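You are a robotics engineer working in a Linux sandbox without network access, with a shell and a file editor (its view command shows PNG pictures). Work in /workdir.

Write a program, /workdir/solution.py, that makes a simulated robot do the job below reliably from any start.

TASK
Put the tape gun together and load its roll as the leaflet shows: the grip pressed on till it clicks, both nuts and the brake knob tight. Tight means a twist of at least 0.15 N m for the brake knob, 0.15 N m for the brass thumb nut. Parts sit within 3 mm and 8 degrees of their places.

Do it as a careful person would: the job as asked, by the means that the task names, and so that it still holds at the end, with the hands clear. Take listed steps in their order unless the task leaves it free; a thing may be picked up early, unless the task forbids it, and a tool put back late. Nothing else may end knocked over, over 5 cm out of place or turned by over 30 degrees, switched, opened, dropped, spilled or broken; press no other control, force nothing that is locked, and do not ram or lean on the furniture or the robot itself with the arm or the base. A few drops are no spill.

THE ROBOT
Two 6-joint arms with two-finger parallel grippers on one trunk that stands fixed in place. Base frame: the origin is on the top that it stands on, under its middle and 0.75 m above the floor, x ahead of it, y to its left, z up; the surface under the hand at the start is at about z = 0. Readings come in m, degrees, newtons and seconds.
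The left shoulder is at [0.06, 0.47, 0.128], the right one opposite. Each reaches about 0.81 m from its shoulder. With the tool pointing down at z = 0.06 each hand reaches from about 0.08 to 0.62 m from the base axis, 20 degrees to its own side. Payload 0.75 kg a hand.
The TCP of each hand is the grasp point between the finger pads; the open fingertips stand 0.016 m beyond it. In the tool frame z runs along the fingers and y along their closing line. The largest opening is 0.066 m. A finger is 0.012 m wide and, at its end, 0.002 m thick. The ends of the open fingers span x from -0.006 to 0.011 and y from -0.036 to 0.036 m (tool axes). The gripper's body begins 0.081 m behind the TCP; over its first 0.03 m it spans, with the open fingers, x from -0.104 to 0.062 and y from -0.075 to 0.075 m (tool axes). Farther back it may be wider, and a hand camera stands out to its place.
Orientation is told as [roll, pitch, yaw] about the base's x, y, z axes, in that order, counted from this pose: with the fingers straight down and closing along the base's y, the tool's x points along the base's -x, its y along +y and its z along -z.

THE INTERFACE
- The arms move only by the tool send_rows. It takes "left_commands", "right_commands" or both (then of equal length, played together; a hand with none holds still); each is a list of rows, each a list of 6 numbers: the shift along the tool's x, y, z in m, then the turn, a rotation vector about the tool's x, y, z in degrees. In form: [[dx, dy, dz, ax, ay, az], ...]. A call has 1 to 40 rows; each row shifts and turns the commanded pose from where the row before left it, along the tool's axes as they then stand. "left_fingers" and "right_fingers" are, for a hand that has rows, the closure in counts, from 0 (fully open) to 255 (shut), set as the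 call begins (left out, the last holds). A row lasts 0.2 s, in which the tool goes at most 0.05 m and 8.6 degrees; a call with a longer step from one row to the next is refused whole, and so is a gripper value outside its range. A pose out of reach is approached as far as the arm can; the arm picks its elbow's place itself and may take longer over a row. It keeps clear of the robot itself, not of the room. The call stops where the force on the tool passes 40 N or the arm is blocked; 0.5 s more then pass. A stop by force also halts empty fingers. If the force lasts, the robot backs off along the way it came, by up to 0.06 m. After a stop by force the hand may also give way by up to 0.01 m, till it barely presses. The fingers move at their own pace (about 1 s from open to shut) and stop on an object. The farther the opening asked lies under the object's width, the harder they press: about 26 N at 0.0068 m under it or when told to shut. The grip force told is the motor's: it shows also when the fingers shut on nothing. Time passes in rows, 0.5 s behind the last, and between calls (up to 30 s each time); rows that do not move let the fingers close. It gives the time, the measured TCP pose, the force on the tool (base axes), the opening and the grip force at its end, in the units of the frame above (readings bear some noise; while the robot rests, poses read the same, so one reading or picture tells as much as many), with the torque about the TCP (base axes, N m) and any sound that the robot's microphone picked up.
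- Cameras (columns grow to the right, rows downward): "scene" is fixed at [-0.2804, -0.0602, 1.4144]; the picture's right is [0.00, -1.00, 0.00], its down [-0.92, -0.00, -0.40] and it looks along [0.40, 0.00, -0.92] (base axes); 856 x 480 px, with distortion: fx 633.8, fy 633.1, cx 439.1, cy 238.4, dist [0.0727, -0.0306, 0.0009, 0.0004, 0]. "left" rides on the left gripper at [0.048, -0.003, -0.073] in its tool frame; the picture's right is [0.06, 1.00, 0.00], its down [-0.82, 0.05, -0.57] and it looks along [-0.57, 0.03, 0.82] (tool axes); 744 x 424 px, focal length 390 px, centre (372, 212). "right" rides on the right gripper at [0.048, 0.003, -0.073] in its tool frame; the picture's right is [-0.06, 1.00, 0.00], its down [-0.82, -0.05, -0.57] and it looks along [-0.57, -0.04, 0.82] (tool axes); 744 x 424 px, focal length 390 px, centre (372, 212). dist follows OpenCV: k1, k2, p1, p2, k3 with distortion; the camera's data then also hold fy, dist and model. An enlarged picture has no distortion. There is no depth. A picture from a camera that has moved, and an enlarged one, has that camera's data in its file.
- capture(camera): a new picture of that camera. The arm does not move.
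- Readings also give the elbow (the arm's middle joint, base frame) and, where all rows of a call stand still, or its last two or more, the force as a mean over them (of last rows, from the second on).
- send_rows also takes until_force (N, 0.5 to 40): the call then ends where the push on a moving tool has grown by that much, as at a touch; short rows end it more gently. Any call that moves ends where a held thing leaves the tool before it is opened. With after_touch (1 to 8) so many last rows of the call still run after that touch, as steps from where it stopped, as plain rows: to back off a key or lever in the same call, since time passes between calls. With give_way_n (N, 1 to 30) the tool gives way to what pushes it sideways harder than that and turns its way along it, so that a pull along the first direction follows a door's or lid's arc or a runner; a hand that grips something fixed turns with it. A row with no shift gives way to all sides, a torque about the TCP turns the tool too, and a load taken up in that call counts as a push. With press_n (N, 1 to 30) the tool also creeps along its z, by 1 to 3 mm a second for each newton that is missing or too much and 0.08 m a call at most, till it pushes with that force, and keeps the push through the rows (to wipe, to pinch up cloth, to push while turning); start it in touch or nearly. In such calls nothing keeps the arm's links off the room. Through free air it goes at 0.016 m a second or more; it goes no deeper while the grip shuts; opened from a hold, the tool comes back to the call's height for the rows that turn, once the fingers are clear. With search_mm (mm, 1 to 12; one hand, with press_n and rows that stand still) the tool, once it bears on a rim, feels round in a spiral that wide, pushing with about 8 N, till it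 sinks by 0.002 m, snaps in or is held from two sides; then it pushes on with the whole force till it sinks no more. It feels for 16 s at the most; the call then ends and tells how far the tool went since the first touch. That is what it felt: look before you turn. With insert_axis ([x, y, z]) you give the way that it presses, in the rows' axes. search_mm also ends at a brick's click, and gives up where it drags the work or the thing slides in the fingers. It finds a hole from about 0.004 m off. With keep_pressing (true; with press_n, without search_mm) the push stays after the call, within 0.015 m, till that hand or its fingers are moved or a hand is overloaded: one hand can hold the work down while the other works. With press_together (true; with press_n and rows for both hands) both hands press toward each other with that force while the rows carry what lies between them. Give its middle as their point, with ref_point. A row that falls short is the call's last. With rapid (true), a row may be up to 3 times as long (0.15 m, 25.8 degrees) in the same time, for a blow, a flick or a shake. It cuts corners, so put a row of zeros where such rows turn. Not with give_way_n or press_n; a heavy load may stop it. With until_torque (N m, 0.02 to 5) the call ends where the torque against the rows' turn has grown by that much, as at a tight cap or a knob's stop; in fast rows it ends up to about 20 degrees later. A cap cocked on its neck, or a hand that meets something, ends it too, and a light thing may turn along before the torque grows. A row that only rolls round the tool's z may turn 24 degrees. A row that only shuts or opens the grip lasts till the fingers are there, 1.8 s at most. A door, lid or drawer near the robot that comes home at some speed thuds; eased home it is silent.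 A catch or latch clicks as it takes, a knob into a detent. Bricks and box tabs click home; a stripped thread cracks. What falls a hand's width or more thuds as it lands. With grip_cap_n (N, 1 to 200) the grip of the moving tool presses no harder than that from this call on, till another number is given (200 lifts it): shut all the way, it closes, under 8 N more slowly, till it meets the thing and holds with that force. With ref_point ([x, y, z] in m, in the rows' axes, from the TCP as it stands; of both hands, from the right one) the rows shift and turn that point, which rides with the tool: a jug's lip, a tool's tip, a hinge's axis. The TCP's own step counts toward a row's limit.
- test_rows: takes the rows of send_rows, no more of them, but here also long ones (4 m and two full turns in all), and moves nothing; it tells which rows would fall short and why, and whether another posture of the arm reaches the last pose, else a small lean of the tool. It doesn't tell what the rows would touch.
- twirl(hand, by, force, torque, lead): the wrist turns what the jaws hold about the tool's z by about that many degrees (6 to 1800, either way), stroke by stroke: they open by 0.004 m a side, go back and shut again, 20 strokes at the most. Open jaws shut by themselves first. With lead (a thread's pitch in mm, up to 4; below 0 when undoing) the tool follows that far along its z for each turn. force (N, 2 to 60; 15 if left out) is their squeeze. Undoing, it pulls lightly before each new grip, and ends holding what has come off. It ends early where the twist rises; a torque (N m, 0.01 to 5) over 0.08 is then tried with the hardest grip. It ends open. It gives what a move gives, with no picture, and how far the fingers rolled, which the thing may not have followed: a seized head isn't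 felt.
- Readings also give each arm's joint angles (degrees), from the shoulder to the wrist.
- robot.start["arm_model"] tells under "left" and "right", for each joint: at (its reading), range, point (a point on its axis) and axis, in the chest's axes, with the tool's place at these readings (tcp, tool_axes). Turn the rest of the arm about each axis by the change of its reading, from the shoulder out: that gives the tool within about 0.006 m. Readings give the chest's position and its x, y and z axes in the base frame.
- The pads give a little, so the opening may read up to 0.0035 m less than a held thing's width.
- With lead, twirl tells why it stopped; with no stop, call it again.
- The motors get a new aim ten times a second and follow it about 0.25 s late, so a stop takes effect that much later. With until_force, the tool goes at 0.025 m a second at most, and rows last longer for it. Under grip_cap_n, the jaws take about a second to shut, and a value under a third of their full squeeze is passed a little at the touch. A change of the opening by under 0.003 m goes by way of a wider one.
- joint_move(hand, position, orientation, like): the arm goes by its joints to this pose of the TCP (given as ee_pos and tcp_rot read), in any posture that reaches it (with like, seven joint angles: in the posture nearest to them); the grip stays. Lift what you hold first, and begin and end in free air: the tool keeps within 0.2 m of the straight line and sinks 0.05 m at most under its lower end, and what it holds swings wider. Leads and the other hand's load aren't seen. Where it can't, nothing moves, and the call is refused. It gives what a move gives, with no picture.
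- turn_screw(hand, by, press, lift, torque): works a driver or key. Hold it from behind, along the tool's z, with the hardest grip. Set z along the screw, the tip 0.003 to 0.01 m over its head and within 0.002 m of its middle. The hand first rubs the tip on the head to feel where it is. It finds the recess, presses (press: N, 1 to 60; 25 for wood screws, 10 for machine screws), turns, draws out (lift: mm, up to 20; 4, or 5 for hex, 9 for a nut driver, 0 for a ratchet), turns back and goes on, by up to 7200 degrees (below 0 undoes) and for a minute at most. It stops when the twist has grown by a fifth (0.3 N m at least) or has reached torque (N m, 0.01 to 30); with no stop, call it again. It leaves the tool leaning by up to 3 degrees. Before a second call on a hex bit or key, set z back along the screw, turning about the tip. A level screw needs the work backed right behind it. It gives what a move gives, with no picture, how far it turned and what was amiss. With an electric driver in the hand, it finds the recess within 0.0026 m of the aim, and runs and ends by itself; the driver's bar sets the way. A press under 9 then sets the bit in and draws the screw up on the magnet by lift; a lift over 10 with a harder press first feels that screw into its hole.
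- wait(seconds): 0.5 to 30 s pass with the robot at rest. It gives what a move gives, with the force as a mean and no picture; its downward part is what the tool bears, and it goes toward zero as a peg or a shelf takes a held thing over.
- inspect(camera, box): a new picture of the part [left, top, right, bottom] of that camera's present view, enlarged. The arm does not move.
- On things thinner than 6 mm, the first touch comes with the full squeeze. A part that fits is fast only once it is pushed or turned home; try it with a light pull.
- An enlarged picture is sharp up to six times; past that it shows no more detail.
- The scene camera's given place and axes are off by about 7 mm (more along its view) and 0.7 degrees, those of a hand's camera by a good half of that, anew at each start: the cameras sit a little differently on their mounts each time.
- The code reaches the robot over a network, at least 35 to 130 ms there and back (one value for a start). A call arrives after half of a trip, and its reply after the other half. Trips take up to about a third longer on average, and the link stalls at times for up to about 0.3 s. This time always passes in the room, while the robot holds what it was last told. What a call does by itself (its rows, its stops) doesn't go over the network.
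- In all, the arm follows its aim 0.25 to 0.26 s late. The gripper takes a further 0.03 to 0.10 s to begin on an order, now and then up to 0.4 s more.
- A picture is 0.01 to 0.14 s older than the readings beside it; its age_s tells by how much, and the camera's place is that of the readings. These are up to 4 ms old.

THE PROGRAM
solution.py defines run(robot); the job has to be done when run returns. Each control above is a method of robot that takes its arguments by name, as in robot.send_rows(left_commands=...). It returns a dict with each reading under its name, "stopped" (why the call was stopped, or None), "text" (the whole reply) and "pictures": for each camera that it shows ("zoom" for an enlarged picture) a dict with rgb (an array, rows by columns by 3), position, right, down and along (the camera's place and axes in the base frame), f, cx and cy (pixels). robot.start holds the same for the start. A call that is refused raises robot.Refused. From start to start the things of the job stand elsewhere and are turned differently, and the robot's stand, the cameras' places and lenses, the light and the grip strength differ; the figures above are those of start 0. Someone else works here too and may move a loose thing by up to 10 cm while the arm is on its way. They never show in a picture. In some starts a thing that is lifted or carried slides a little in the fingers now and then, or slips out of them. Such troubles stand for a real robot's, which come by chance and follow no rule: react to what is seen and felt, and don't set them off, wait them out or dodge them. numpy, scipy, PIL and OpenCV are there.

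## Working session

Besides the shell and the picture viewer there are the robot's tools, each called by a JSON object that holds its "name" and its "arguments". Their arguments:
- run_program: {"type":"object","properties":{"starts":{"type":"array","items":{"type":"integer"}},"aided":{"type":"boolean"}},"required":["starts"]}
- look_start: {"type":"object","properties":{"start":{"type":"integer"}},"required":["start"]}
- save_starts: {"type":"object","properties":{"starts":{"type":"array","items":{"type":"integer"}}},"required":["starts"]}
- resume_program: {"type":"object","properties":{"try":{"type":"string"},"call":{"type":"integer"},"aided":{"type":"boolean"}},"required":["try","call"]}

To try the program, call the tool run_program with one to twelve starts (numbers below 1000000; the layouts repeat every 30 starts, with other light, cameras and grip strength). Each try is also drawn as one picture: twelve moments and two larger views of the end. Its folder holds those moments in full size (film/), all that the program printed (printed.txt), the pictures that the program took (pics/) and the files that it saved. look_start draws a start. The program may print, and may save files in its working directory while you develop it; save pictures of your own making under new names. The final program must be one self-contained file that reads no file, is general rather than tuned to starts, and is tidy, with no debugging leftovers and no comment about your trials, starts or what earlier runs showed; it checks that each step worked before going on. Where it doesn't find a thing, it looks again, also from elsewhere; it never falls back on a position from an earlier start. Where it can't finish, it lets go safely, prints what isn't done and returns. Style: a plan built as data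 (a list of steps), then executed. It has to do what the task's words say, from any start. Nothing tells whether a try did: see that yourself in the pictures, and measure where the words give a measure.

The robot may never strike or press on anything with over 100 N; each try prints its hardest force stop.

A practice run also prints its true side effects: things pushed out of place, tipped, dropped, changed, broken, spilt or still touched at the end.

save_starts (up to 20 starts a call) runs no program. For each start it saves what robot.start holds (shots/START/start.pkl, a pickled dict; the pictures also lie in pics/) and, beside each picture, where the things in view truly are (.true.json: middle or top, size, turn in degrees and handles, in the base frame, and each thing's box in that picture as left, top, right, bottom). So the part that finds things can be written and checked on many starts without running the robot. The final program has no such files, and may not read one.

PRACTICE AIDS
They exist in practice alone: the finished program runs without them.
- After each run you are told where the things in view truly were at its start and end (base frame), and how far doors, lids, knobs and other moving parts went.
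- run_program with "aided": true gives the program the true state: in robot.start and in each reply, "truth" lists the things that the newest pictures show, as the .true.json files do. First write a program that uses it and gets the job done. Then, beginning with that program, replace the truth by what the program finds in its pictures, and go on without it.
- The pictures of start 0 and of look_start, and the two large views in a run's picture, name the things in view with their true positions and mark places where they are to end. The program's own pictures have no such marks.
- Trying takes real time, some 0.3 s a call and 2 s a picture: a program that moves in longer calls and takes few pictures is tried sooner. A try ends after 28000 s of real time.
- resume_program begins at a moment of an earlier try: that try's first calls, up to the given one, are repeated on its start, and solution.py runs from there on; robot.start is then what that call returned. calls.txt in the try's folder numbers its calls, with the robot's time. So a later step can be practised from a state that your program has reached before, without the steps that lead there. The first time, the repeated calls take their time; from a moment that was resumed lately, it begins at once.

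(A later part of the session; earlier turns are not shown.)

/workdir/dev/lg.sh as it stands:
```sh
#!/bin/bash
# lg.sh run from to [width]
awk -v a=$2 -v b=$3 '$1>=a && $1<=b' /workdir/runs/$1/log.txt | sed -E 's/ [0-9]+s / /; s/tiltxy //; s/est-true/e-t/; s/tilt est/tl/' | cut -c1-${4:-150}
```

{"name": "run_program", "arguments": {"starts": [67,72,75,78,79,80,81,82,83,84,85,86], "aided": true}}

```text
start 67: the program ran to its end; ended at 1638 s after 1078 calls; force stops 0; side effects: none; picture: runs/032_start67/film.png
truly, at the start (base frame, m): tape gun frame middle [0.277, 0.007, 0.048], turned -78.0 degrees; green brake washer middle [0.346, 0.21, 0.018], turned -91.0 degrees; orange roll hub middle [0.222, 0.222, 0.035], turned -91.0 degrees; brown tape roll middle [0.335, 0.335, 0.032], turned -91.0 degrees; white retaining disc middle [0.218, 0.352, 0.013], turned -91.0 degrees; brake spring middle [0.184, -0.328, 0.014], turned -93.0 degrees; black press roller middle [0.364, -0.186, 0.034], turned -93.0 degrees; white guide roller middle [0.361, -0.241, 0.034], turned -93.0 degrees; yellow tape wiper middle [0.349, -0.329, 0.034], turned -93.0 degrees; blue side bar middle [0.289, -0.202, 0.019], turned -93.0 degrees; brake knob middle [0.185, -0.275, 0.016], turned -93.0 degrees; brass thumb nut middle [0.191, -0.168, 0.015], turned -93.0 degrees; brass thumb nut middle [0.189, -0.218, 0.015], turned -93.0 degrees; red grip shell middle [0.244, -0.307, 0.016], turned -93.0 degrees; roller board middle [0.273, -0.257, 0.011], turned -93.0 degrees; tape gun leaflet middle [0.544, -0.26, 0.133], turned -98.0 degrees
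truly, at the end (base frame, m): tape gun frame middle [0.277, 0.011, 0.048], turned -71.0 degrees; brown tape roll middle [0.304, 0.1, 0.035], turned -88.0 degrees; white retaining disc middle [0.303, 0.101, 0.066], turned -86.0 degrees; black press roller middle [0.212, 0.027, 0.03], turned 1.0 degrees; white guide roller middle [0.26, 0.007, 0.03], turned -94.0 degrees; yellow tape wiper middle [0.191, 0.079, 0.03], turned -71.0 degrees; blue side bar middle [0.22, 0.036, 0.06], turned -71.0 degrees; brake knob middle [0.303, 0.101, 0.091], turned -101.0 degrees; brass thumb nut middle [0.26, 0.006, 0.069], turned -95.0 degrees; brass thumb nut middle [0.181, 0.064, 0.069], turned -106.0 degrees; red grip shell middle [0.352, -0.025, 0.024], turned -71.0 degrees; reel board middle [0.278, 0.289, 0.012], turned -91.0 degrees; roller board middle [0.269, -0.264, 0.011], turned -92.0 degrees; packing tape roll middle [0.326, 0.5, 0.024], turned -73.0 degrees; small flat box lid middle [0.513, 0.43, 0.034], turned to -0.0 degrees (shut 0.0, open 170.0); free end of the full spare tape roll middle [0.074, 0.689, 0.234], turned to 0.0 degrees (shut -10.0, open 178.0)
truly, parts that move: gashed adapter box lid turns from 0 (shut) to 170 (open) degrees: -0 at the start, -0 to -0 on the way, -0 at the end; flat adapter box lid turns from 0 (shut) to 170 (open) degrees: -0 at the start, -0 to -0 on the way, -0 at the end; small flat box lid turns from 0 (shut) to 170 (open) degrees: -0 at the start, -0 to -0 on the way, -0 at the end; free end of the full spare tape roll turns from -10 (shut) to 178 (open) degrees: 0 at the start, 0 to 0 on the way, 0 at the end
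1075 done, t 1632 first nut twist 0.24 second nut twist 0.23 knob twist 0.23

start 72: the program ran to its end; ended at 1588 s after 1058 calls; force stops 0; side effects: none; picture: runs/032_start72/film.png
truly, at the start (base frame, m): tape gun frame middle [0.252, -0.004, 0.048], turned -78.0 degrees; green brake washer middle [0.328, 0.201, 0.018], turned -95.0 degrees; orange roll hub middle [0.205, 0.222, 0.035], turned -95.0 degrees; brown tape roll middle [0.327, 0.326, 0.032], turned -95.0 degrees; white retaining disc middle [0.211, 0.352, 0.013], turned -95.0 degrees; brake spring middle [0.2, -0.34, 0.014], turned -90.0 degrees; black press roller middle [0.373, -0.19, 0.034], turned -90.0 degrees; white guide roller middle [0.373, -0.245, 0.034], turned -90.0 degrees; yellow tape wiper middle [0.365, -0.334, 0.034], turned -90.0 degrees; blue side bar middle [0.299, -0.21, 0.019], turned -90.0 degrees; brake knob middle [0.198, -0.287, 0.016], turned -90.0 degrees; brass thumb nut middle [0.2, -0.18, 0.015], turned -90.0 degrees; brass thumb nut middle [0.2, -0.23, 0.015], turned -90.0 degrees; red grip shell middle [0.259, -0.317, 0.016], turned -90.0 degrees; roller board middle [0.285, -0.265, 0.011], turned -90.0 degrees; tape gun leaflet middle [0.545, -0.336, 0.133], turned -91.0 degrees
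truly, at the end (base frame, m): tape gun frame middle [0.261, 0.001, 0.048], turned -74.0 degrees; brown tape roll middle [0.291, 0.09, 0.035], turned -96.0 degrees; white retaining disc middle [0.292, 0.09, 0.066], turned -95.0 degrees; black press roller middle [0.197, 0.02, 0.03], turned 1.0 degrees; white guide roller middle [0.243, -0.003, 0.03], turned -4.0 degrees; yellow tape wiper middle [0.179, 0.073, 0.03], turned -73.0 degrees; blue side bar middle [0.205, 0.029, 0.06], turned -74.0 degrees; brake knob middle [0.292, 0.09, 0.091], turned -100.0 degrees; brass thumb nut middle [0.167, 0.059, 0.069], turned -112.0 degrees; brass thumb nut middle [0.243, -0.002, 0.069], turned -97.0 degrees; red grip shell middle [0.334, -0.039, 0.024], turned -74.0 degrees; reel board middle [0.266, 0.286, 0.012], turned -96.0 degrees; roller board middle [0.278, -0.271, 0.011], turned -91.0 degrees; packing tape roll middle [0.334, 0.498, 0.024], turned -94.0 degrees; tape gun leaflet middle [0.545, -0.336, 0.133], turned -91.0 degrees; small flat box lid middle [0.513, 0.43, 0.034], turned to -0.0 degrees (shut 0.0, open 170.0)
truly, parts that move: gashed adapter box lid turns from 0 (shut) to 170 (open) degrees: -0 at the start, -0 to -0 on the way, -0 at the end; flat adapter box lid turns from 0 (shut) to 170 (open) degrees: -0 at the start, -0 to -0 on the way, -0 at the end; small flat box lid turns from 0 (shut) to 170 (open) degrees: -0 at the start, -0 to -0 on the way, -0 at the end
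1055 done, t 1582 first nut twist 0.23 second nut twist 0.22 knob twist 0.21

start 75: the program ran to its end; ended at 1806 s after 1139 calls; force stops 0; side effects: none; picture: runs/032_start75/film.png
truly, at the start (base frame, m): tape gun frame middle [0.29, -0.023, 0.048], turned -90.0 degrees; green brake washer middle [0.363, 0.205, 0.018], turned -100.0 degrees; orange roll hub middle [0.242, 0.237, 0.035], turned -100.0 degrees; brown tape roll middle [0.372, 0.331, 0.032], turned -100.0 degrees; white retaining disc middle [0.259, 0.366, 0.013], turned -100.0 degrees; brake spring middle [0.181, -0.337, 0.014], turned -93.0 degrees; black press roller middle [0.362, -0.197, 0.034], turned -93.0 degrees; white guide roller middle [0.359, -0.251, 0.034], turned -93.0 degrees; yellow tape wiper middle [0.346, -0.34, 0.034], turned -93.0 degrees; blue side bar middle [0.287, -0.213, 0.019], turned -93.0 degrees; brake knob middle [0.182, -0.284, 0.016], turned -93.0 degrees; brass thumb nut middle [0.189, -0.177, 0.015], turned -93.0 degrees; brass thumb nut middle [0.187, -0.227, 0.015], turned -93.0 degrees; red grip shell middle [0.241, -0.317, 0.016], turned -93.0 degrees; roller board middle [0.27, -0.267, 0.011], turned -93.0 degrees; gashed adapter box lid middle [0.586, 0.049, 0.048], turned to -0.0 degrees (shut 0.0, open 170.0)
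truly, at the end (base frame, m): tape gun frame middle [0.29, -0.018, 0.048], turned -84.0 degrees; brown tape roll middle [0.336, 0.065, 0.035], turned -50.0 degrees; white retaining disc middle [0.336, 0.064, 0.066], turned -94.0 degrees; black press roller middle [0.231, 0.014, 0.03], turned -13.0 degrees; white guide roller middle [0.272, -0.017, 0.03], turned -29.0 degrees; yellow tape wiper middle [0.222, 0.068, 0.03], turned -85.0 degrees; blue side bar middle [0.24, 0.02, 0.06], turned -85.0 degrees; brake knob middle [0.336, 0.064, 0.091], turned -111.0 degrees; brass thumb nut middle [0.208, 0.056, 0.069], turned -107.0 degrees; brass thumb nut middle [0.272, -0.018, 0.069], turned -109.0 degrees; red grip shell middle [0.355, -0.07, 0.024], turned -84.0 degrees; roller board middle [0.263, -0.271, 0.011], turned -93.0 degrees; reel board middle [0.308, 0.294, 0.012], turned -100.0 degrees; packing tape roll middle [0.343, 0.515, 0.024], turned -84.0 degrees; free end of the full spare tape roll middle [0.074, 0.689, 0.234], turned to 0.0 degrees (shut -10.0, open 178.0); small flat box lid middle [0.513, 0.43, 0.034], turned to -0.0 degrees (shut 0.0, open 170.0)
truly, parts that move: gashed adapter box lid turns from 0 (shut) to 170 (open) degrees: -0 at the start, -0 to -0 on the way, -0 at the end; flat adapter box lid turns from 0 (shut) to 170 (open) degrees: -0 at the start, -0 to -0 on the way, -0 at the end; small flat box lid turns from 0 (shut) to 170 (open) degrees: -0 at the start, -0 to -0 on the way, -0 at the end; free end of the full spare tape roll turns from -10 (shut) to 178 (open) degrees: 0 at the start, 0 to 0 on the way, 0 at the end
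1136 done, t 1799 first nut twist 0.23 second nut twist 0.23 knob twist 0.22

start 78: the program ran to its end; ended at 1865 s after 1221 calls; force stops 0; side effects: none; picture: runs/032_start78/film.png
truly, at the start (base frame, m): tape gun frame middle [0.284, -0.008, 0.048], turned -83.0 degrees; green brake washer middle [0.29, 0.196, 0.018], turned -98.0 degrees; orange roll hub middle [0.167, 0.224, 0.035], turned -98.0 degrees; brown tape roll middle [0.294, 0.322, 0.032], turned -98.0 degrees; white retaining disc middle [0.18, 0.353, 0.013], turned -98.0 degrees; brake spring middle [0.188, -0.344, 0.014], turned -87.0 degrees; black press roller middle [0.354, -0.187, 0.034], turned -87.0 degrees; white guide roller middle [0.357, -0.242, 0.034], turned -87.0 degrees; yellow tape wiper middle [0.353, -0.331, 0.034], turned -87.0 degrees; blue side bar middle [0.281, -0.21, 0.019], turned -87.0 degrees; brake knob middle [0.184, -0.292, 0.016], turned -87.0 degrees; brass thumb nut middle [0.181, -0.185, 0.015], turned -87.0 degrees; brass thumb nut middle [0.183, -0.235, 0.015], turned -87.0 degrees; red grip shell middle [0.246, -0.319, 0.016], turned -87.0 degrees; roller board middle [0.27, -0.266, 0.011], turned -87.0 degrees; gashed adapter box lid middle [0.586, 0.049, 0.048], turned to -0.0 degrees (shut 0.0, open 170.0)
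truly, at the end (base frame, m): tape gun frame middle [0.284, 0.002, 0.048], turned -78.0 degrees; brown tape roll middle [0.322, 0.089, 0.035], turned -86.0 degrees; white retaining disc middle [0.321, 0.089, 0.066], turned -86.0 degrees; black press roller middle [0.222, 0.026, 0.03], turned -90.0 degrees; white guide roller middle [0.266, 0.0, 0.03], turned -89.0 degrees; yellow tape wiper middle [0.207, 0.08, 0.03], turned -78.0 degrees; blue side bar middle [0.231, 0.033, 0.06], turned -78.0 degrees; brake knob middle [0.321, 0.088, 0.091], turned -104.0 degrees; brass thumb nut middle [0.195, 0.066, 0.069], turned -97.0 degrees; brass thumb nut middle [0.266, 0.0, 0.069], turned -94.0 degrees; red grip shell middle [0.354, -0.043, 0.024], turned -78.0 degrees; reel board middle [0.233, 0.282, 0.012], turned -98.0 degrees; roller board middle [0.267, -0.268, 0.011], turned -87.0 degrees; packing tape roll middle [0.334, 0.516, 0.024], turned -95.0 degrees; small flat box lid middle [0.513, 0.43, 0.034], turned to -0.0 degrees (shut 0.0, open 170.0); small flat box middle [0.517, 0.43, 0.017], turned -90.0 degrees
truly, parts that move: gashed adapter box lid turns from 0 (shut) to 170 (open) degrees: -0 at the start, -0 to -0 on the way, -0 at the end; small flat box lid turns from 0 (shut) to 170 (open) degrees: -0 at the start, -0 to -0 on the way, -0 at the end
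1215 done, t 1855 first nut twist 0.03 first nut twist 0.21 second nut twist 0.21 knob twist 0.23

start 79: the program ran to its end; ended at 2835 s after 1640 calls; force stops 0; side effects: none; picture: runs/032_start79/film.png
truly, at the start (base frame, m): tape gun frame middle [0.259, -0.008, 0.048], turned -95.0 degrees; green brake washer middle [0.345, 0.203, 0.018], turned -88.0 degrees; orange roll hub middle [0.22, 0.208, 0.035], turned -88.0 degrees; brown tape roll middle [0.328, 0.327, 0.032], turned -88.0 degrees; white retaining disc middle [0.21, 0.338, 0.013], turned -88.0 degrees; black press roller middle [0.366, -0.189, 0.034], turned -93.0 degrees; white guide roller middle [0.363, -0.244, 0.034], turned -93.0 degrees; yellow tape wiper middle [0.35, -0.332, 0.034], turned -93.0 degrees; blue side bar middle [0.291, -0.204, 0.019], turned -93.0 degrees; brake knob middle [0.186, -0.275, 0.016], turned -93.0 degrees; brass thumb nut middle [0.194, -0.168, 0.015], turned -93.0 degrees; brass thumb nut middle [0.191, -0.218, 0.015], turned -93.0 degrees; red grip shell middle [0.245, -0.309, 0.016], turned -93.0 degrees; roller board middle [0.274, -0.258, 0.011], turned -93.0 degrees; gashed adapter box lid middle [0.586, 0.049, 0.048], turned to -0.0 degrees (shut 0.0, open 170.0); tape gun leaflet middle [0.562, -0.261, 0.133], turned -93.0 degrees
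truly, at the end (base frame, m): tape gun frame middle [0.265, -0.003, 0.048], turned -97.0 degrees; brown tape roll middle [0.329, 0.066, 0.035], turned -82.0 degrees; white retaining disc middle [0.329, 0.066, 0.066], turned -75.0 degrees; black press roller middle [0.214, 0.041, 0.03], turned -26.0 degrees; white guide roller middle [0.247, 0.001, 0.03], turned -29.0 degrees; yellow tape wiper middle [0.218, 0.096, 0.03], turned -97.0 degrees; blue side bar middle [0.224, 0.044, 0.06], turned -97.0 degrees; brass thumb nut middle [0.202, 0.087, 0.069], turned -104.0 degrees; brass thumb nut middle [0.248, 0.001, 0.069], turned -108.0 degrees; red grip shell middle [0.317, -0.068, 0.024], turned -97.0 degrees; reel board middle [0.273, 0.28, 0.012], turned -88.0 degrees; roller board middle [0.269, -0.265, 0.011], turned -93.0 degrees; packing tape roll middle [0.333, 0.502, 0.024], turned -77.0 degrees; small flat box lid middle [0.513, 0.43, 0.034], turned to -0.0 degrees (shut 0.0, open 170.0); tape gun leaflet middle [0.562, -0.261, 0.133], turned -93.0 degrees; small flat box middle [0.517, 0.43, 0.017], turned -90.0 degrees
truly, parts that move: gashed adapter box lid turns from 0 (shut) to 170 (open) degrees: -0 at the start, -0 to -0 on the way, -0 at the end; flat adapter box lid turns from 0 (shut) to 170 (open) degrees: -0 at the start, -0 to -0 on the way, -0 at the end; small flat box lid turns from 0 (shut) to 170 (open) degrees: -0 at the start, -0 to -0 on the way, -0 at the end; free end of the packing tape roll turns from -10 (shut) to 178 (open) degrees: 0 at the start, 0 to 0 on the way, 0 at the end
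942 put the brake spring on: the spring does not show on the frame
1035 put the brake spring on: the spring is nowhere to be seen
1151 put the brake spring on: the spring is nowhere to be seen
1246 put the brake spring on: the spring is nowhere to be seen
1341 put the brake spring on: the spring is nowhere to be seen
1436 put the brake spring on: the spring is nowhere to be seen
1539 put the brake spring on: the spring is nowhere to be seen
1634 put the brake spring on: the spring is nowhere to be seen
1634 GAVE UP at 17 put the brake spring on

start 80: the program ran to its end; ended at 1779 s after 1148 calls; force stops 0; side effects: none; picture: runs/032_start80/film.png
truly, at the start (base frame, m): tape gun frame middle [0.265, -0.004, 0.048], turned -96.0 degrees; green brake washer middle [0.361, 0.195, 0.018], turned -101.0 degrees; orange roll hub middle [0.24, 0.228, 0.035], turned -101.0 degrees; brown tape roll middle [0.371, 0.321, 0.032], turned -101.0 degrees; white retaining disc middle [0.258, 0.357, 0.013], turned -101.0 degrees; brake spring middle [0.191, -0.339, 0.014], turned -86.0 degrees; black press roller middle [0.352, -0.177, 0.034], turned -86.0 degrees; white guide roller middle [0.356, -0.231, 0.034], turned -86.0 degrees; yellow tape wiper middle [0.355, -0.321, 0.034], turned -86.0 degrees; blue side bar middle [0.28, -0.202, 0.019], turned -86.0 degrees; brake knob middle [0.185, -0.286, 0.016], turned -86.0 degrees; brass thumb nut middle [0.179, -0.179, 0.015], turned -86.0 degrees; brass thumb nut middle [0.183, -0.229, 0.015], turned -86.0 degrees; red grip shell middle [0.248, -0.312, 0.016], turned -86.0 degrees; roller board middle [0.27, -0.258, 0.011], turned -86.0 degrees; gashed adapter box lid middle [0.586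, 0.049, 0.048], turned to -0.0 degrees (shut 0.0, open 170.0)
truly, at the end (base frame, m): tape gun frame middle [0.263, 0.001, 0.048], turned -94.0 degrees; brown tape roll middle [0.322, 0.072, 0.035], turned -108.0 degrees; white retaining disc middle [0.322, 0.073, 0.066], turned -90.0 degrees; brake spring middle [0.322, 0.073, 0.077], turned -76.0 degrees; black press roller middle [0.21, 0.041, 0.03], turned -105.0 degrees; white guide roller middle [0.246, 0.004, 0.03], turned -89.0 degrees; yellow tape wiper middle [0.21, 0.097, 0.03], turned -93.0 degrees; blue side bar middle [0.22, 0.045, 0.06], turned -94.0 degrees; brake knob middle [0.322, 0.073, 0.091], turned -124.0 degrees; brass thumb nut middle [0.195, 0.087, 0.069], turned -101.0 degrees; brass thumb nut middle [0.245, 0.003, 0.069], turned -97.0 degrees; red grip shell middle [0.318, -0.062, 0.024], turned -94.0 degrees; reel board middle [0.305, 0.285, 0.012], turned -101.0 degrees; roller board middle [0.267, -0.262, 0.011], turned -86.0 degrees; packing tape roll middle [0.373, 0.497, 0.024], turned -91.0 degrees; tape gun leaflet middle [0.547, -0.298, 0.133], turned -82.0 degrees
truly, parts that move: gashed adapter box lid turns from 0 (shut) to 170 (open) degrees: -0 at the start, -0 to -0 on the way, -0 at the end; flat adapter box lid turns from 0 (shut) to 170 (open) degrees: -0 at the start, -0 to -0 on the way, -0 at the end
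786 load the roll: the left arm was stopped: stopped in row 8 (left hand): the held thing left the tool; the commanded pose is now the measured one
1142 done, t 1770 first nut twist 0.21 second nut twist 0.24 knob twist 0.24

start 81: the program ran to its end; ended at 1832 s after 1236 calls; force stops 0; side effects: none; picture: runs/032_start81/film.png
truly, at the start (base frame, m): tape gun frame middle [0.292, 0.003, 0.048], turned -90.0 degrees; green brake washer middle [0.372, 0.185, 0.018], turned -95.0 degrees; orange roll hub middle [0.249, 0.207, 0.035], turned -95.0 degrees; brown tape roll middle [0.371, 0.311, 0.032], turned -95.0 degrees; white retaining disc middle [0.255, 0.337, 0.013], turned -95.0 degrees; brake spring middle [0.197, -0.338, 0.014], turned -88.0 degrees; black press roller middle [0.363, -0.181, 0.034], turned -88.0 degrees; white guide roller middle [0.365, -0.236, 0.034], turned -88.0 degrees; yellow tape wiper middle [0.361, -0.325, 0.034], turned -88.0 degrees; blue side bar middle [0.29, -0.204, 0.019], turned -88.0 degrees; brake knob middle [0.192, -0.285, 0.016], turned -88.0 degrees; brass thumb nut middle [0.19, -0.178, 0.015], turned -88.0 degrees; brass thumb nut middle [0.192, -0.228, 0.015], turned -88.0 degrees; red grip shell middle [0.255, -0.312, 0.016], turned -88.0 degrees; reel board middle [0.315, 0.266, 0.012], turned -95.0 degrees; roller board middle [0.278, -0.259, 0.011], turned -88.0 degrees
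truly, at the end (base frame, m): tape gun frame middle [0.293, 0.01, 0.048], turned -90.0 degrees; brown tape roll middle [0.348, 0.086, 0.035], turned -66.0 degrees; white retaining disc middle [0.347, 0.087, 0.066], turned -92.0 degrees; black press roller middle [0.238, 0.047, 0.03], turned -28.0 degrees; white guide roller middle [0.276, 0.012, 0.03], turned -29.0 degrees; yellow tape wiper middle [0.234, 0.102, 0.03], turned -90.0 degrees; blue side bar middle [0.248, 0.052, 0.06], turned -89.0 degrees; brake knob middle [0.347, 0.087, 0.091], turned -116.0 degrees; brass thumb nut middle [0.219, 0.092, 0.069], turned -83.0 degrees; brass thumb nut middle [0.275, 0.012, 0.069], turned -110.0 degrees; red grip shell middle [0.353, -0.048, 0.024], turned -89.0 degrees; roller board middle [0.274, -0.264, 0.011], turned -88.0 degrees; reel board middle [0.309, 0.272, 0.012], turned -95.0 degrees; packing tape roll middle [0.324, 0.495, 0.024], turned -83.0 degrees; tape gun leaflet middle [0.538, -0.259, 0.133], turned -88.0 degrees; long box lid middle [0.596, 0.304, 0.079], turned to -0.0 degrees (shut 0.0, open 170.0)
truly, parts that move: gashed adapter box lid turns from 0 (shut) to 170 (open) degrees: -0 at the start, -0 to -0 on the way, -0 at the end; flat adapter box lid turns from 0 (shut) to 170 (open) degrees: -0 at the start, -0 to -0 on the way, -0 at the end; long box lid turns from 0 (shut) to 170 (open) degrees: -0 at the start, -0 to -0 on the way, -0 at the end
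1230 done, t 1823 first nut twist 0.02 first nut twist 0.22 second nut twist 0.22 knob twist 0.23

start 82: the program ran to its end; ended at 1809 s after 1185 calls; force stops 0; side effects: none; picture: runs/032_start82/film.png
truly, at the start (base frame, m): tape gun frame middle [0.286, 0.01, 0.048], turned -84.0 degrees; green brake washer middle [0.357, 0.208, 0.018], turned -85.0 degrees; orange roll hub middle [0.232, 0.207, 0.035], turned -85.0 degrees; brown tape roll middle [0.334, 0.331, 0.032], turned -85.0 degrees; white retaining disc middle [0.215, 0.336, 0.013], turned -85.0 degrees; brake spring middle [0.197, -0.33, 0.014], turned -87.0 degrees; black press roller middle [0.362, -0.171, 0.034], turned -87.0 degrees; white guide roller middle [0.365, -0.226, 0.034], turned -87.0 degrees; yellow tape wiper middle [0.362, -0.316, 0.034], turned -87.0 degrees; blue side bar middle [0.289, -0.195, 0.019], turned -87.0 degrees; brake knob middle [0.193, -0.277, 0.016], turned -87.0 degrees; brass thumb nut middle [0.189, -0.17, 0.015], turned -87.0 degrees; brass thumb nut middle [0.192, -0.22, 0.015], turned -87.0 degrees; red grip shell middle [0.255, -0.304, 0.016], turned -87.0 degrees; roller board middle [0.278, -0.251, 0.011], turned -87.0 degrees; reel board middle [0.286, 0.277, 0.012], turned -85.0 degrees
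truly, at the end (base frame, m): tape gun frame middle [0.288, 0.017, 0.048], turned -79.0 degrees; brown tape roll middle [0.327, 0.103, 0.035], turned -95.0 degrees; white retaining disc middle [0.326, 0.103, 0.066], turned -74.0 degrees; black press roller middle [0.226, 0.044, 0.03], turned -90.0 degrees; white guide roller middle [0.269, 0.016, 0.03], turned -23.0 degrees; yellow tape wiper middle [0.212, 0.097, 0.03], turned -79.0 degrees; blue side bar middle [0.235, 0.05, 0.06], turned -79.0 degrees; brake knob middle [0.327, 0.103, 0.091], turned -104.0 degrees; brass thumb nut middle [0.2, 0.084, 0.069], turned -98.0 degrees; brass thumb nut middle [0.27, 0.016, 0.069], turned -99.0 degrees; red grip shell middle [0.357, -0.029, 0.024], turned -80.0 degrees; reel board middle [0.281, 0.281, 0.012], turned -85.0 degrees; roller board middle [0.275, -0.256, 0.011], turned -87.0 degrees; packing tape roll middle [0.303, 0.497, 0.024], turned -81.0 degrees; small flat box lid middle [0.513, 0.43, 0.034], turned to -0.0 degrees (shut 0.0, open 170.0); small flat box middle [0.517, 0.43, 0.017], turned -90.0 degrees
truly, parts that move: gashed adapter box lid turns from 0 (shut) to 170 (open) degrees: -0 at the start, -0 to -0 on the way, -0 at the end; flat adapter box lid turns from 0 (shut) to 170 (open) degrees: -0 at the start, -0 to -0 on the way, -0 at the end; small flat box lid turns from 0 (shut) to 170 (open) degrees: -0 at the start, -0 to -0 on the way, -0 at the end
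815 load the roll: the left arm was stopped: stopped in row 1 (left hand): the held thing left the tool; the commanded pose is now the measured one
1179 done, t 1800 first nut twist 0.00 first nut twist 0.24 second nut twist 0.24 knob twist 0.21

start 83: the program ran to its end; ended at 2061 s after 1278 calls; force stops 0; side effects: none; picture: runs/032_start83/film.png
truly, at the start (base frame, m): tape gun frame middle [0.282, -0.003, 0.048], turned -90.0 degrees; green brake washer middle [0.344, 0.184, 0.018], turned -96.0 degrees; orange roll hub middle [0.221, 0.207, 0.035], turned -96.0 degrees; brown tape roll middle [0.344, 0.31, 0.032], turned -96.0 degrees; white retaining disc middle [0.228, 0.337, 0.013], turned -96.0 degrees; brake spring middle [0.197, -0.339, 0.014], turned -88.0 degrees; black press roller middle [0.366, -0.184, 0.034], turned -88.0 degrees; white guide roller middle [0.368, -0.239, 0.034], turned -88.0 degrees; yellow tape wiper middle [0.362, -0.328, 0.034], turned -88.0 degrees; blue side bar middle [0.293, -0.206, 0.019], turned -88.0 degrees; brake knob middle [0.194, -0.286, 0.016], turned -88.0 degrees; brass thumb nut middle [0.193, -0.179, 0.015], turned -88.0 degrees; brass thumb nut middle [0.194, -0.229, 0.015], turned -88.0 degrees; red grip shell middle [0.256, -0.314, 0.016], turned -88.0 degrees; roller board middle [0.28, -0.261, 0.011], turned -88.0 degrees; reel board middle [0.287, 0.265, 0.012], turned -96.0 degrees
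truly, at the end (base frame, m): tape gun frame middle [0.282, 0.007, 0.048], turned -84.0 degrees; brown tape roll middle [0.327, 0.089, 0.035], turned -93.0 degrees; white retaining disc middle [0.327, 0.089, 0.066], turned -84.0 degrees; black press roller middle [0.222, 0.037, 0.03], turned -7.0 degrees; white guide roller middle [0.264, 0.007, 0.03], turned -5.0 degrees; yellow tape wiper middle [0.213, 0.092, 0.03], turned -83.0 degrees; blue side bar middle [0.232, 0.043, 0.06], turned -84.0 degrees; brake knob middle [0.327, 0.089, 0.091], turned -110.0 degrees; brass thumb nut middle [0.2, 0.08, 0.069], turned -105.0 degrees; brass thumb nut middle [0.264, 0.007, 0.069], turned -104.0 degrees; red grip shell middle [0.347, -0.044, 0.024], turned -84.0 degrees; reel board middle [0.28, 0.273, 0.012], turned -96.0 degrees; roller board middle [0.275, -0.265, 0.011], turned -89.0 degrees; packing tape roll middle [0.371, 0.509, 0.024], turned -78.0 degrees; small flat box lid middle [0.513, 0.43, 0.034], turned to -0.0 degrees (shut 0.0, open 170.0); small flat box middle [0.517, 0.43, 0.017], turned -90.0 degrees
truly, parts that move: gashed adapter box lid turns from 0 (shut) to 170 (open) degrees: -0 at the start, -0 to -0 on the way, -0 at the end; flat adapter box lid turns from 0 (shut) to 170 (open) degrees: -0 at the start, -0 to -0 on the way, -0 at the end; small flat box lid turns from 0 (shut) to 170 (open) degrees: -0 at the start, -0 to -0 on the way, -0 at the end
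313 put the side bar on: the right arm was stopped: stopped in row 2 (right hand): the held thing left the tool; the commanded pose is now the measured one
512 start the second nut: the second nut is not where it was
780 put the hub on: the left arm was stopped: stopped in row 2 (left hand): the held thing left the tool; the commanded pose is now the measured one
1275 done, t 2055 first nut twist 0.24 second nut twist 0.22 knob twist 0.24

start 84: the program ran to its end; ended at 1702 s after 1131 calls; force stops 0; side effects: none; picture: runs/032_start84/film.png
truly, at the start (base frame, m): tape gun frame middle [0.297, 0.02, 0.048], turned -100.0 degrees; green brake washer middle [0.325, 0.208, 0.018], turned -93.0 degrees; orange roll hub middle [0.201, 0.224, 0.035], turned -93.0 degrees; brown tape roll middle [0.318, 0.334, 0.032], turned -93.0 degrees; white retaining disc middle [0.201, 0.354, 0.013], turned -93.0 degrees; brake spring middle [0.2, -0.336, 0.014], turned -91.0 degrees; black press roller middle [0.375, -0.189, 0.034], turned -91.0 degrees; white guide roller middle [0.374, -0.244, 0.034], turned -91.0 degrees; yellow tape wiper middle [0.365, -0.333, 0.034], turned -91.0 degrees; blue side bar middle [0.301, -0.208, 0.019], turned -91.0 degrees; brake knob middle [0.199, -0.283, 0.016], turned -91.0 degrees; brass thumb nut middle [0.203, -0.176, 0.015], turned -91.0 degrees; brass thumb nut middle [0.202, -0.226, 0.015], turned -91.0 degrees; red grip shell middle [0.259, -0.314, 0.016], turned -91.0 degrees; roller board middle [0.286, -0.262, 0.011], turned -91.0 degrees; reel board middle [0.264, 0.286, 0.012], turned -93.0 degrees
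truly, at the end (base frame, m): tape gun frame middle [0.293, 0.022, 0.048], turned -98.0 degrees; brown tape roll middle [0.357, 0.09, 0.035], turned -88.0 degrees; white retaining disc middle [0.358, 0.09, 0.066], turned -86.0 degrees; brake spring middle [0.357, 0.09, 0.077], turned -84.0 degrees; black press roller middle [0.243, 0.066, 0.03], turned -25.0 degrees; white guide roller middle [0.276, 0.026, 0.03], turned -9.0 degrees; yellow tape wiper middle [0.249, 0.122, 0.03], turned -99.0 degrees; blue side bar middle [0.254, 0.069, 0.06], turned -98.0 degrees; brake knob middle [0.358, 0.09, 0.091], turned -123.0 degrees; brass thumb nut middle [0.232, 0.113, 0.069], turned -103.0 degrees; brass thumb nut middle [0.276, 0.026, 0.069], turned -103.0 degrees; red grip shell middle [0.344, -0.044, 0.024], turned -98.0 degrees; reel board middle [0.26, 0.289, 0.012], turned -93.0 degrees; roller board middle [0.283, -0.266, 0.011], turned -91.0 degrees; packing tape roll middle [0.313, 0.506, 0.024], turned -81.0 degrees; small flat box lid middle [0.513, 0.43, 0.034], turned to -0.0 degrees (shut 0.0, open 170.0)
truly, parts that move: gashed adapter box lid turns from 0 (shut) to 170 (open) degrees: -0 at the start, -0 to -0 on the way, -0 at the end; flat adapter box lid turns from 0 (shut) to 170 (open) degrees: -0 at the start, -0 to -0 on the way, -0 at the end; small flat box lid turns from 0 (shut) to 170 (open) degrees: -0 at the start, -0 to -0 on the way, -0 at the end
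378 start the first nut: the first nut is not where it was
1125 done, t 1693 first nut twist 0.23 second nut twist 0.21 knob twist 0.23

start 85: the program ran to its end; ended at 3716 s after 1613 calls; force stops 0; side effects: none; picture: runs/032_start85/film.png
truly, at the start (base frame, m): tape gun frame middle [0.295, -0.009, 0.048], turned -87.0 degrees; green brake washer middle [0.319, 0.198, 0.018], turned -90.0 degrees; orange roll hub middle [0.194, 0.208, 0.035], turned -90.0 degrees; brown tape roll middle [0.307, 0.323, 0.032], turned -90.0 degrees; white retaining disc middle [0.189, 0.338, 0.013], turned -90.0 degrees; brake spring middle [0.186, -0.34, 0.014], turned -86.0 degrees; black press roller middle [0.35, -0.179, 0.034], turned -86.0 degrees; white guide roller middle [0.353, -0.234, 0.034], turned -86.0 degrees; yellow tape wiper middle [0.351, -0.324, 0.034], turned -86.0 degrees; blue side bar middle [0.277, -0.204, 0.019], turned -86.0 degrees; brake knob middle [0.181, -0.287, 0.016], turned -86.0 degrees; brass thumb nut middle [0.177, -0.18, 0.015], turned -86.0 degrees; brass thumb nut middle [0.18, -0.23, 0.015], turned -86.0 degrees; red grip shell middle [0.244, -0.313, 0.016], turned -86.0 degrees; roller board middle [0.267, -0.26, 0.011], turned -86.0 degrees; tape gun leaflet middle [0.555, -0.306, 0.133], turned -98.0 degrees
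truly, at the end (base frame, m): tape gun frame middle [0.299, -0.003, 0.048], turned -89.0 degrees; brown tape roll middle [0.352, 0.074, 0.035], turned -93.0 degrees; white retaining disc middle [0.352, 0.075, 0.066], turned -91.0 degrees; black press roller middle [0.243, 0.033, 0.03], turned -103.0 degrees; white guide roller middle [0.282, -0.002, 0.03], turned -101.0 degrees; yellow tape wiper middle [0.239, 0.089, 0.03], turned -89.0 degrees; blue side bar middle [0.253, 0.038, 0.06], turned -89.0 degrees; brake knob middle [0.155, 0.035, 0.008], turned -88.0 degrees; brass thumb nut middle [0.224, 0.078, 0.069], turned -109.0 degrees; brass thumb nut middle [0.281, -0.001, 0.069], turned -108.0 degrees; red grip shell middle [0.36, -0.06, 0.024], turned -89.0 degrees; roller board middle [0.259, -0.267, 0.011], turned -87.0 degrees; reel board middle [0.252, 0.275, 0.012], turned -91.0 degrees; packing tape roll middle [0.363, 0.513, 0.024], turned -93.0 degrees; free end of the full spare tape roll middle [0.074, 0.689, 0.234], turned to 0.0 degrees (shut -10.0, open 178.0); tape gun leaflet middle [0.555, -0.306, 0.133], turned -98.0 degrees
truly, parts that move: gashed adapter box lid turns from 0 (shut) to 170 (open) degrees: -0 at the start, -0 to -0 on the way, -0 at the end; free end of the full spare tape roll turns from -10 (shut) to 178 (open) degrees: 0 at the start, 0 to 0 on the way, 0 at the end
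912 start the brake knob: the knob is not where it was
1013 start the brake knob: the knob is nowhere to be seen
1112 start the brake knob: the knob is nowhere to be seen
1211 start the brake knob: the knob is nowhere to be seen
1310 start the brake knob: the knob is nowhere to be seen
1409 start the brake knob: the knob is nowhere to be seen
1508 start the brake knob: the knob is nowhere to be seen
1607 start the brake knob: the knob is nowhere to be seen
1607 GAVE UP at 18 start the brake knob

start 86: the program ran to its end; ended at 1777 s after 1158 calls; force stops 0; side effects: none; picture: runs/032_start86/film.png
truly, at the start (base frame, m): tape gun frame middle [0.266, 0.012, 0.048], turned -85.0 degrees; orange roll hub middle [0.179, 0.238, 0.035], turned -99.0 degrees; brown tape roll middle [0.308, 0.334, 0.032], turned -99.0 degrees; white retaining disc middle [0.194, 0.367, 0.013], turned -99.0 degrees; brake spring middle [0.2, -0.34, 0.014], turned -90.0 degrees; black press roller middle [0.373, -0.19, 0.034], turned -90.0 degrees; white guide roller middle [0.373, -0.245, 0.034], turned -90.0 degrees; yellow tape wiper middle [0.365, -0.334, 0.034], turned -90.0 degrees; blue side bar middle [0.299, -0.21, 0.019], turned -90.0 degrees; brake knob middle [0.198, -0.287, 0.016], turned -90.0 degrees; brass thumb nut middle [0.2, -0.18, 0.015], turned -90.0 degrees; brass thumb nut middle [0.2, -0.23, 0.015], turned -90.0 degrees; red grip shell middle [0.259, -0.317, 0.016], turned -90.0 degrees; roller board middle [0.285, -0.265, 0.011], turned -90.0 degrees; reel board middle [0.249, 0.293, 0.012], turned -99.0 degrees; gashed adapter box lid middle [0.586, 0.049, 0.048], turned to -0.0 degrees (shut 0.0, open 170.0)
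truly, at the end (base frame, m): tape gun frame middle [0.27, 0.014, 0.048], turned -87.0 degrees; brown tape roll middle [0.32, 0.094, 0.035], turned -95.0 degrees; white retaining disc middle [0.32, 0.093, 0.066], turned -92.0 degrees; black press roller middle [0.213, 0.048, 0.03], turned -16.0 degrees; white guide roller middle [0.252, 0.015, 0.03], turned -21.0 degrees; yellow tape wiper middle [0.206, 0.103, 0.03], turned -86.0 degrees; blue side bar middle [0.223, 0.053, 0.06], turned -86.0 degrees; brake knob middle [0.32, 0.094, 0.091], turned -111.0 degrees; brass thumb nut middle [0.192, 0.091, 0.069], turned -108.0 degrees; brass thumb nut middle [0.252, 0.015, 0.069], turned -111.0 degrees; red grip shell middle [0.333, -0.041, 0.024], turned -87.0 degrees; reel board middle [0.247, 0.294, 0.012], turned -99.0 degrees; roller board middle [0.283, -0.268, 0.011], turned -90.0 degrees; packing tape roll middle [0.333, 0.513, 0.024], turned -97.0 degrees; tape gun leaflet middle [0.556, -0.327, 0.133], turned -96.0 degrees; small flat box lid middle [0.513, 0.431, 0.034], turned to -0.0 degrees (shut 0.0, open 170.0)
truly, parts that move: gashed adapter box lid turns from 0 (shut) to 170 (open) degrees: -0 at the start, -0 to -0 on the way, -0 at the end; small flat box lid turns from 0 (shut) to 170 (open) degrees: -0 at the start, -0 to -0 on the way, -0 at the end
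1155 done, t 1772 first nut twist 0.22 second nut twist 0.22 knob twist 0.21
```

```bash
cd /workdir && grep -n "STEP 17" runs/032_start79/log.txt && dev/lg.sh 032_start79 880 965 210 | cut -c1-210
```

```text
839:865 1293s STEP 17 put the brake spring on
881 settle miss [0.3 0.5 0.2] turn [-0.1 -0.3 -0.2] push -4.2 aside [3.4 3.3] w 25.6 F [-0.8 1.2 -0.9]
882 fingers 0.0 -> 12.2 33.1
883 lift 25 z 69.4 push -6.7
884 track right fits 5 spring 0.75/21
884 spring in right [3.7 0.1 17.7] [-0.8 0.6] yaw -179.9 e-t [3.2 -0.8 1.7] tl 1.5 true 0 yaw -93.0
885 lift 22 z 107.4 push -7.6
886 travel right [173.4 -40.7 42.8] yaw -7 floor 91 miss [2. 1.5 2.2]
887 approach miss [1.4 -0.7 0.4] turn [0.3 -0. 0.2] push -2.5 aside [3.3 0.8] w 12.2 F [-0.1 0.6 1.6]
890 sink miss [-1.7 0. -1.5] turn [-0.1 -0.1 -0.3] push -0.6 aside [0. -0.] w 12.2 F [1.3 1. 8.5]
892 fingers 22.2 -> 22.3 0.0
893 lift 70 z 88.3 push -22.9
894 fingers 66.0 -> 65.9 0.2
895 travel right [220. -360. 240.] yaw -0 floor 52 miss [-0.5 -1.9 4.]
896 travel left [174.6 -40.4 67.8] yaw -7 floor 102 miss [0.9 -1.4 2.9]
897 discover left spring True 0.86/43 [172.1 -42.8 -0.3] e-t [6.1 -1.8 -0.3] tl 0.1 true 0 yaw -82.0
898 approach miss [0.7 0.2 -0.7] turn [-0.1 0.1 0.2] push -2.2 aside [1.6 -1.3] w 65.9 F [0.2 0. 2.2]
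899 track left fits 1 spring 0.95/47, left 0.91/73
899 spring in None [172.1 -42.9 -0.3] [-0. 0.2] yaw 173.2 e-t [6.1 -1.9 -0.3] tl 0.2 true 0 yaw -82.0
900 fingers 26.0 -> 25.9 0.0
901 approach miss [0.8 -0.1 -0.7] turn [0.1 0.1 0.2] push -3.1 aside [2.7 -0.9] w 25.9 F [0.3 -1.3 2.4]
903 sink miss [0.4 0.3 -4.5] turn [0.1 0.1 0.1] push -3.4 aside [3.2 -0.4] w 25.9 F [1.2 -0.8 0.8]
904 track left fits 1 spring 0.87/43
904 spring in None [172. -42.8 0.] [-0.1 0.3] yaw 173.2 e-t [6. -1.8 0.] tl 0.3 true 0 yaw -82.0
905 settle miss [-0.4 -0.3 -1.] turn [0. 0.1 0.1] push -4.0 aside [2.7 -0.7] w 25.9 F [-0.8 -0.9 0.7]
906 fingers 0.0 -> 12.2 32.6
908 lift 25 z 43.6 push -30.0
909 track left fits 1 spring 0.93/25
909 spring in left [3.8 0.2 19.2] [-0.2 0.4] yaw 180.0 e-t [5.8 -1.3 0.7] tl 2.2 true 3 yaw -82.0
910 lift 79 z 125.5 push -26.8
911 travel left [337.9 63.4 145.2] yaw -7 floor 123 miss [2.6 2.5 21.9]
912 track left fits 5 spring 0.78/21
912 spring in left [3.8 0.2 19.2] [-0.2 0.4] yaw 180.0 e-t [6.3 -2. 0.1] tl 2.4 true 3 yaw -82.0
912 track left fits 2 ~frame 0.93/9, grip 0.80/47, roll 1.00/30, disc 1.00/38
912 frame in None [334.4 63.7 0.] [-0. 0.] yaw -97.1 e-t [6.4 -3.2 0.] tl 0.0 true 0 yaw -97.0
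912 disc in frame [-0.4 -0.1 62.] [-0.2 -0.2] yaw -90.0 e-t [6.3 -2.9 1.] tl 0.3 true 0 yaw -75.0
913 approach miss [-0.4 0.1 0.6] turn [-0.1 -0.1 -0.2] push -22.5 aside [2.2 2.6] w 12.2 F [3.1 -4.7 0.5]
914 track left fits 5 spring 0.64/18
914 spring in left [3.8 0.2 19.] [-0.2 0.4] yaw 180.0 e-t [6.9 -2.6 0.8] tl 0.1 true 1 yaw -82.0
914 track left fits 2 ~frame 0.74/9, grip 0.82/50, roll 1.00/29, disc 1.00/40
914 frame in None [334.4 63.7 0.] [-0. 0.] yaw -97.1 e-t [6.4 -3.1 0.] tl 0.0 true 0 yaw -97.0
914 disc in frame [-0.4 -0.2 62.] [-0.3 -0.2] yaw -90.0 e-t [6.3 -2.8 1.1] tl 0.4 true 0 yaw -75.0
915 approach miss [-0.3 -1.1 -1.1] turn [0.1 -0. -0.2] push -21.4 aside [1.9 1.5] w 12.2 F [2.6 -4.5 0.4]
917 settle miss [0.2 -0.1 -2.1] turn [0.3 -0. 0.] push -19.0 aside [1.9 0.8] w 12.2 F [-0.5 0.2 -1.5]
927 sink miss [-0.3 -0.3 -18.3] turn [0.3 -0.1 -0.] push -4.1 aside [1.9 0.6] w 12.2 F [-0.3 -0.5 1.3]
928 sink miss [-0.3 -0.4 -12.9] turn [0.4 -0. -0.] push 0.5 aside [1.7 0.3] w 12.2 F [-1.5 1.6 14.1]
929 sink miss [-0.4 -0.3 -13.] turn [0.3 -0. -0.] push 0.1 aside [1.4 0.] w 12.2 F [-1.5 3.5 9.9]
930 sink miss [-0.5 -0.1 -13.] turn [0.1 0.2 -0.] push 0.0 aside [1. -0.] w 12.2 F [-2.6 5.7 7.5]
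931 sink miss [-0.5 -0. -13.] turn [0.2 -0.1 -0.] push 0.0 aside [0.6 0.] w 12.2 F [-1. 3.7 7.6]
931 LOWERED spring height 13.0
933 fingers 22.2 -> 22.3 0.1
934 lift 29 z 128.5 push -22.0
935 fingers 66.0 -> 65.9 0.1
936 track left fits 2 ~frame 0.83/8, grip 0.80/50, roll 1.00/45, disc 0.98/56
936 frame in None [334.7 63.2 0.] [-0. 0.] yaw -97.3 e-t [6.7 -3.6 0.] tl 0.0 true 0 yaw -97.0
936 disc in frame [-0.4 -0.2 62.1] [-0.3 -0.3] yaw -90.0 e-t [5.6 -2.3 1.1] tl 0.4 true 0 yaw -75.0
937 travel left [301.2 65.9 158.1] yaw -10 floor 121 miss [1.2 1.2 7.9]
938 track left fits 2 frame 0.90/25, guide roller 1.00/19, wiper 1.00/26, ~side bar 0.73/11, first nut 0.89/64, roll 0.98/85, disc 0.99/72
938 frame in None [334.4 62.9 0.] [-0. 0.] yaw -97.6 e-t [6.4 -4. 0.] tl 0.0 true 0 yaw -97.0
938 disc in frame [-0.5 -0.1 61.9] [-0.3 -0.2] yaw -90.0 e-t [5.4 -2.6 0.9] tl 0.4 true 0 yaw -75.0
939 travel left [303. 100.9 173.] yaw -55 floor 120 miss [-0.2 2.8 19.5]
940 track left fits 2 frame 0.96/29, grip 0.78/66, ~press roller 0.02/0, wiper 0.85/61, side bar 1.00/52, second nut 0.84/25, roll 0.94/82, disc 0.99/72
940 frame in None [333.9 63. 0.] [-0. 0.] yaw -97.4 e-t [5.9 -3.9 0.] tl 0.0 true 0 yaw -97.0
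940 disc in frame [-0.3 0. 61.6] [-0.2 -0.] yaw -90.0 e-t [5. -2.7 0.6] tl 0.3 true 0 yaw -75.0
941 travel left [313.6 48.3 202.] yaw 25 floor 120 miss [2. 0.4 8.3]
942 track left fits 2 frame 0.98/33, grip 0.89/70, guide roller 1.00/15, ~press roller 0.87/13, wiper 0.98/83, side bar 0.94/45, first nut 0.90/52, second nut 0.81/46, roll 0.97/67, disc 0.99/74
942 frame in None [334.2 63.3 0.] [-0. 0.] yaw -97.4 e-t [6.2 -3.6 0.] tl 0.0 true 0 yaw -97.0
942 disc in frame [-0.2 0.1 61.5] [-0.2 -0.1] yaw -90.0 e-t [5.3 -2.5 0.5] tl 0.3 true 0 yaw -75.0
942 PRINT put the brake spring on: the spring does not show on the frame
946 travel left [220. 360. 240.] yaw -0 floor 120 miss [-0.3 1.3 5.7]
948 travel right [219.3 12.8 171.6] yaw 0 floor 101 miss [-0.7 1.7 7.4]
949 track right fits 2 frame 0.96/59, grip 0.99/66, press roller 0.89/25, wiper 0.97/44, side bar 0.92/70, first nut 0.92/66, second nut 0.99/51, roll 0.98/65, disc 0.95/64
949 frame in None [334.8 64.7 0.] [-0. 0.] yaw -97.4 e-t [6.8 -2.1 0.] tl 0.0 true 0 yaw -97.0
949 disc in frame [-0.2 0.1 61.4] [-0.3 0.] yaw -90.0 e-t [5.9 -1.1 0.4] tl 0.3 true 0 yaw -75.0
950 travel right [220. -360. 240.] yaw -0 floor 102 miss [-2.4 -0.5 4.3]
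951 travel left [301.6 66.9 158.1] yaw -10 floor 120 miss [-0.1 -2.1 5.]
952 track left fits 2 frame 0.91/29, guide roller 1.00/20, wiper 0.89/25, ~side bar 0.73/11, first nut 0.86/63, roll 0.98/85, disc 1.00/73
952 frame in None [335. 63.9 0.] [-0. 0.] yaw -97.4 e-t [7. -3. 0.] tl 0.0 true 0 yaw -97.0
952 disc in frame [-0.2 0.1 61.4] [-0.3 0.] yaw -90.0 e-t [6. -2. 0.4] tl 0.3 true 0 yaw -75.0
953 travel left [303.4 101.9 173.] yaw -55 floor 120 miss [-1.6 0.9 18.3]
954 track left fits 2 frame 0.94/33, grip 0.78/65, wiper 0.83/60, side bar 1.00/51, second nut 0.92/34, roll 0.94/82, disc 0.99/72
954 frame in None [334.9 63.5 0.] [-0. 0.] yaw -97.3 e-t [6.9 -3.4 0.] tl 0.0 true 0 yaw -97.0
954 disc in frame [-0.2 0.1 61.4] [-0.3 0.] yaw -90.0 e-t [6. -2.3 0.4] tl 0.3 true 0 yaw -75.0
955 travel left [314. 49.4 202.] yaw 25 floor 120 miss [1.1 -0.8 6.1]
956 track left fits 2 frame 0.89/34, grip 0.94/73, guide roller 1.00/16, ~press roller 0.81/12, wiper 0.98/84, side bar 0.96/46, first nut 0.82/48, second nut 0.81/47, roll 0.97/67, disc 0.99/74
956 frame in None [335.2 63.7 0.] [-0. 0.] yaw -97.3 e-t [7.2 -3.1 0.] tl 0.0 true 0 yaw -97.0
956 disc in frame [-0.1 0.1 61.4] [-0.3 0.] yaw -90.0 e-t [6.3 -2.1 0.4] tl 0.3 true 0 yaw -75.0
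957 travel left [300.3 56.3 182.5] yaw -0 floor 120 miss [0.3 -0.9 5.7]
958 discover left spring False [0.61/17, None] 
959 travel left [306.1 63. 182.5] yaw -0 floor 120 miss [0.1 0.5 10.2]
960 discover left spring False [0.00/0, None] 
961 travel left [220. 360. 240.] yaw -0 floor 120 miss [0.1 3.9 2.8]
962 travel right [301.3 -66.4 185.3] yaw -0 floor 101 miss [-0.6 1.4 6.]
963 discover right spring False [None, None] 
964 travel right [220. -360. 240.] yaw -0 floor 101 miss [-0. -1.3 2.5]
965 travel left [166.1 63. 182.5] yaw -0 floor 100 miss [0.2 -2.2 6.8]
```

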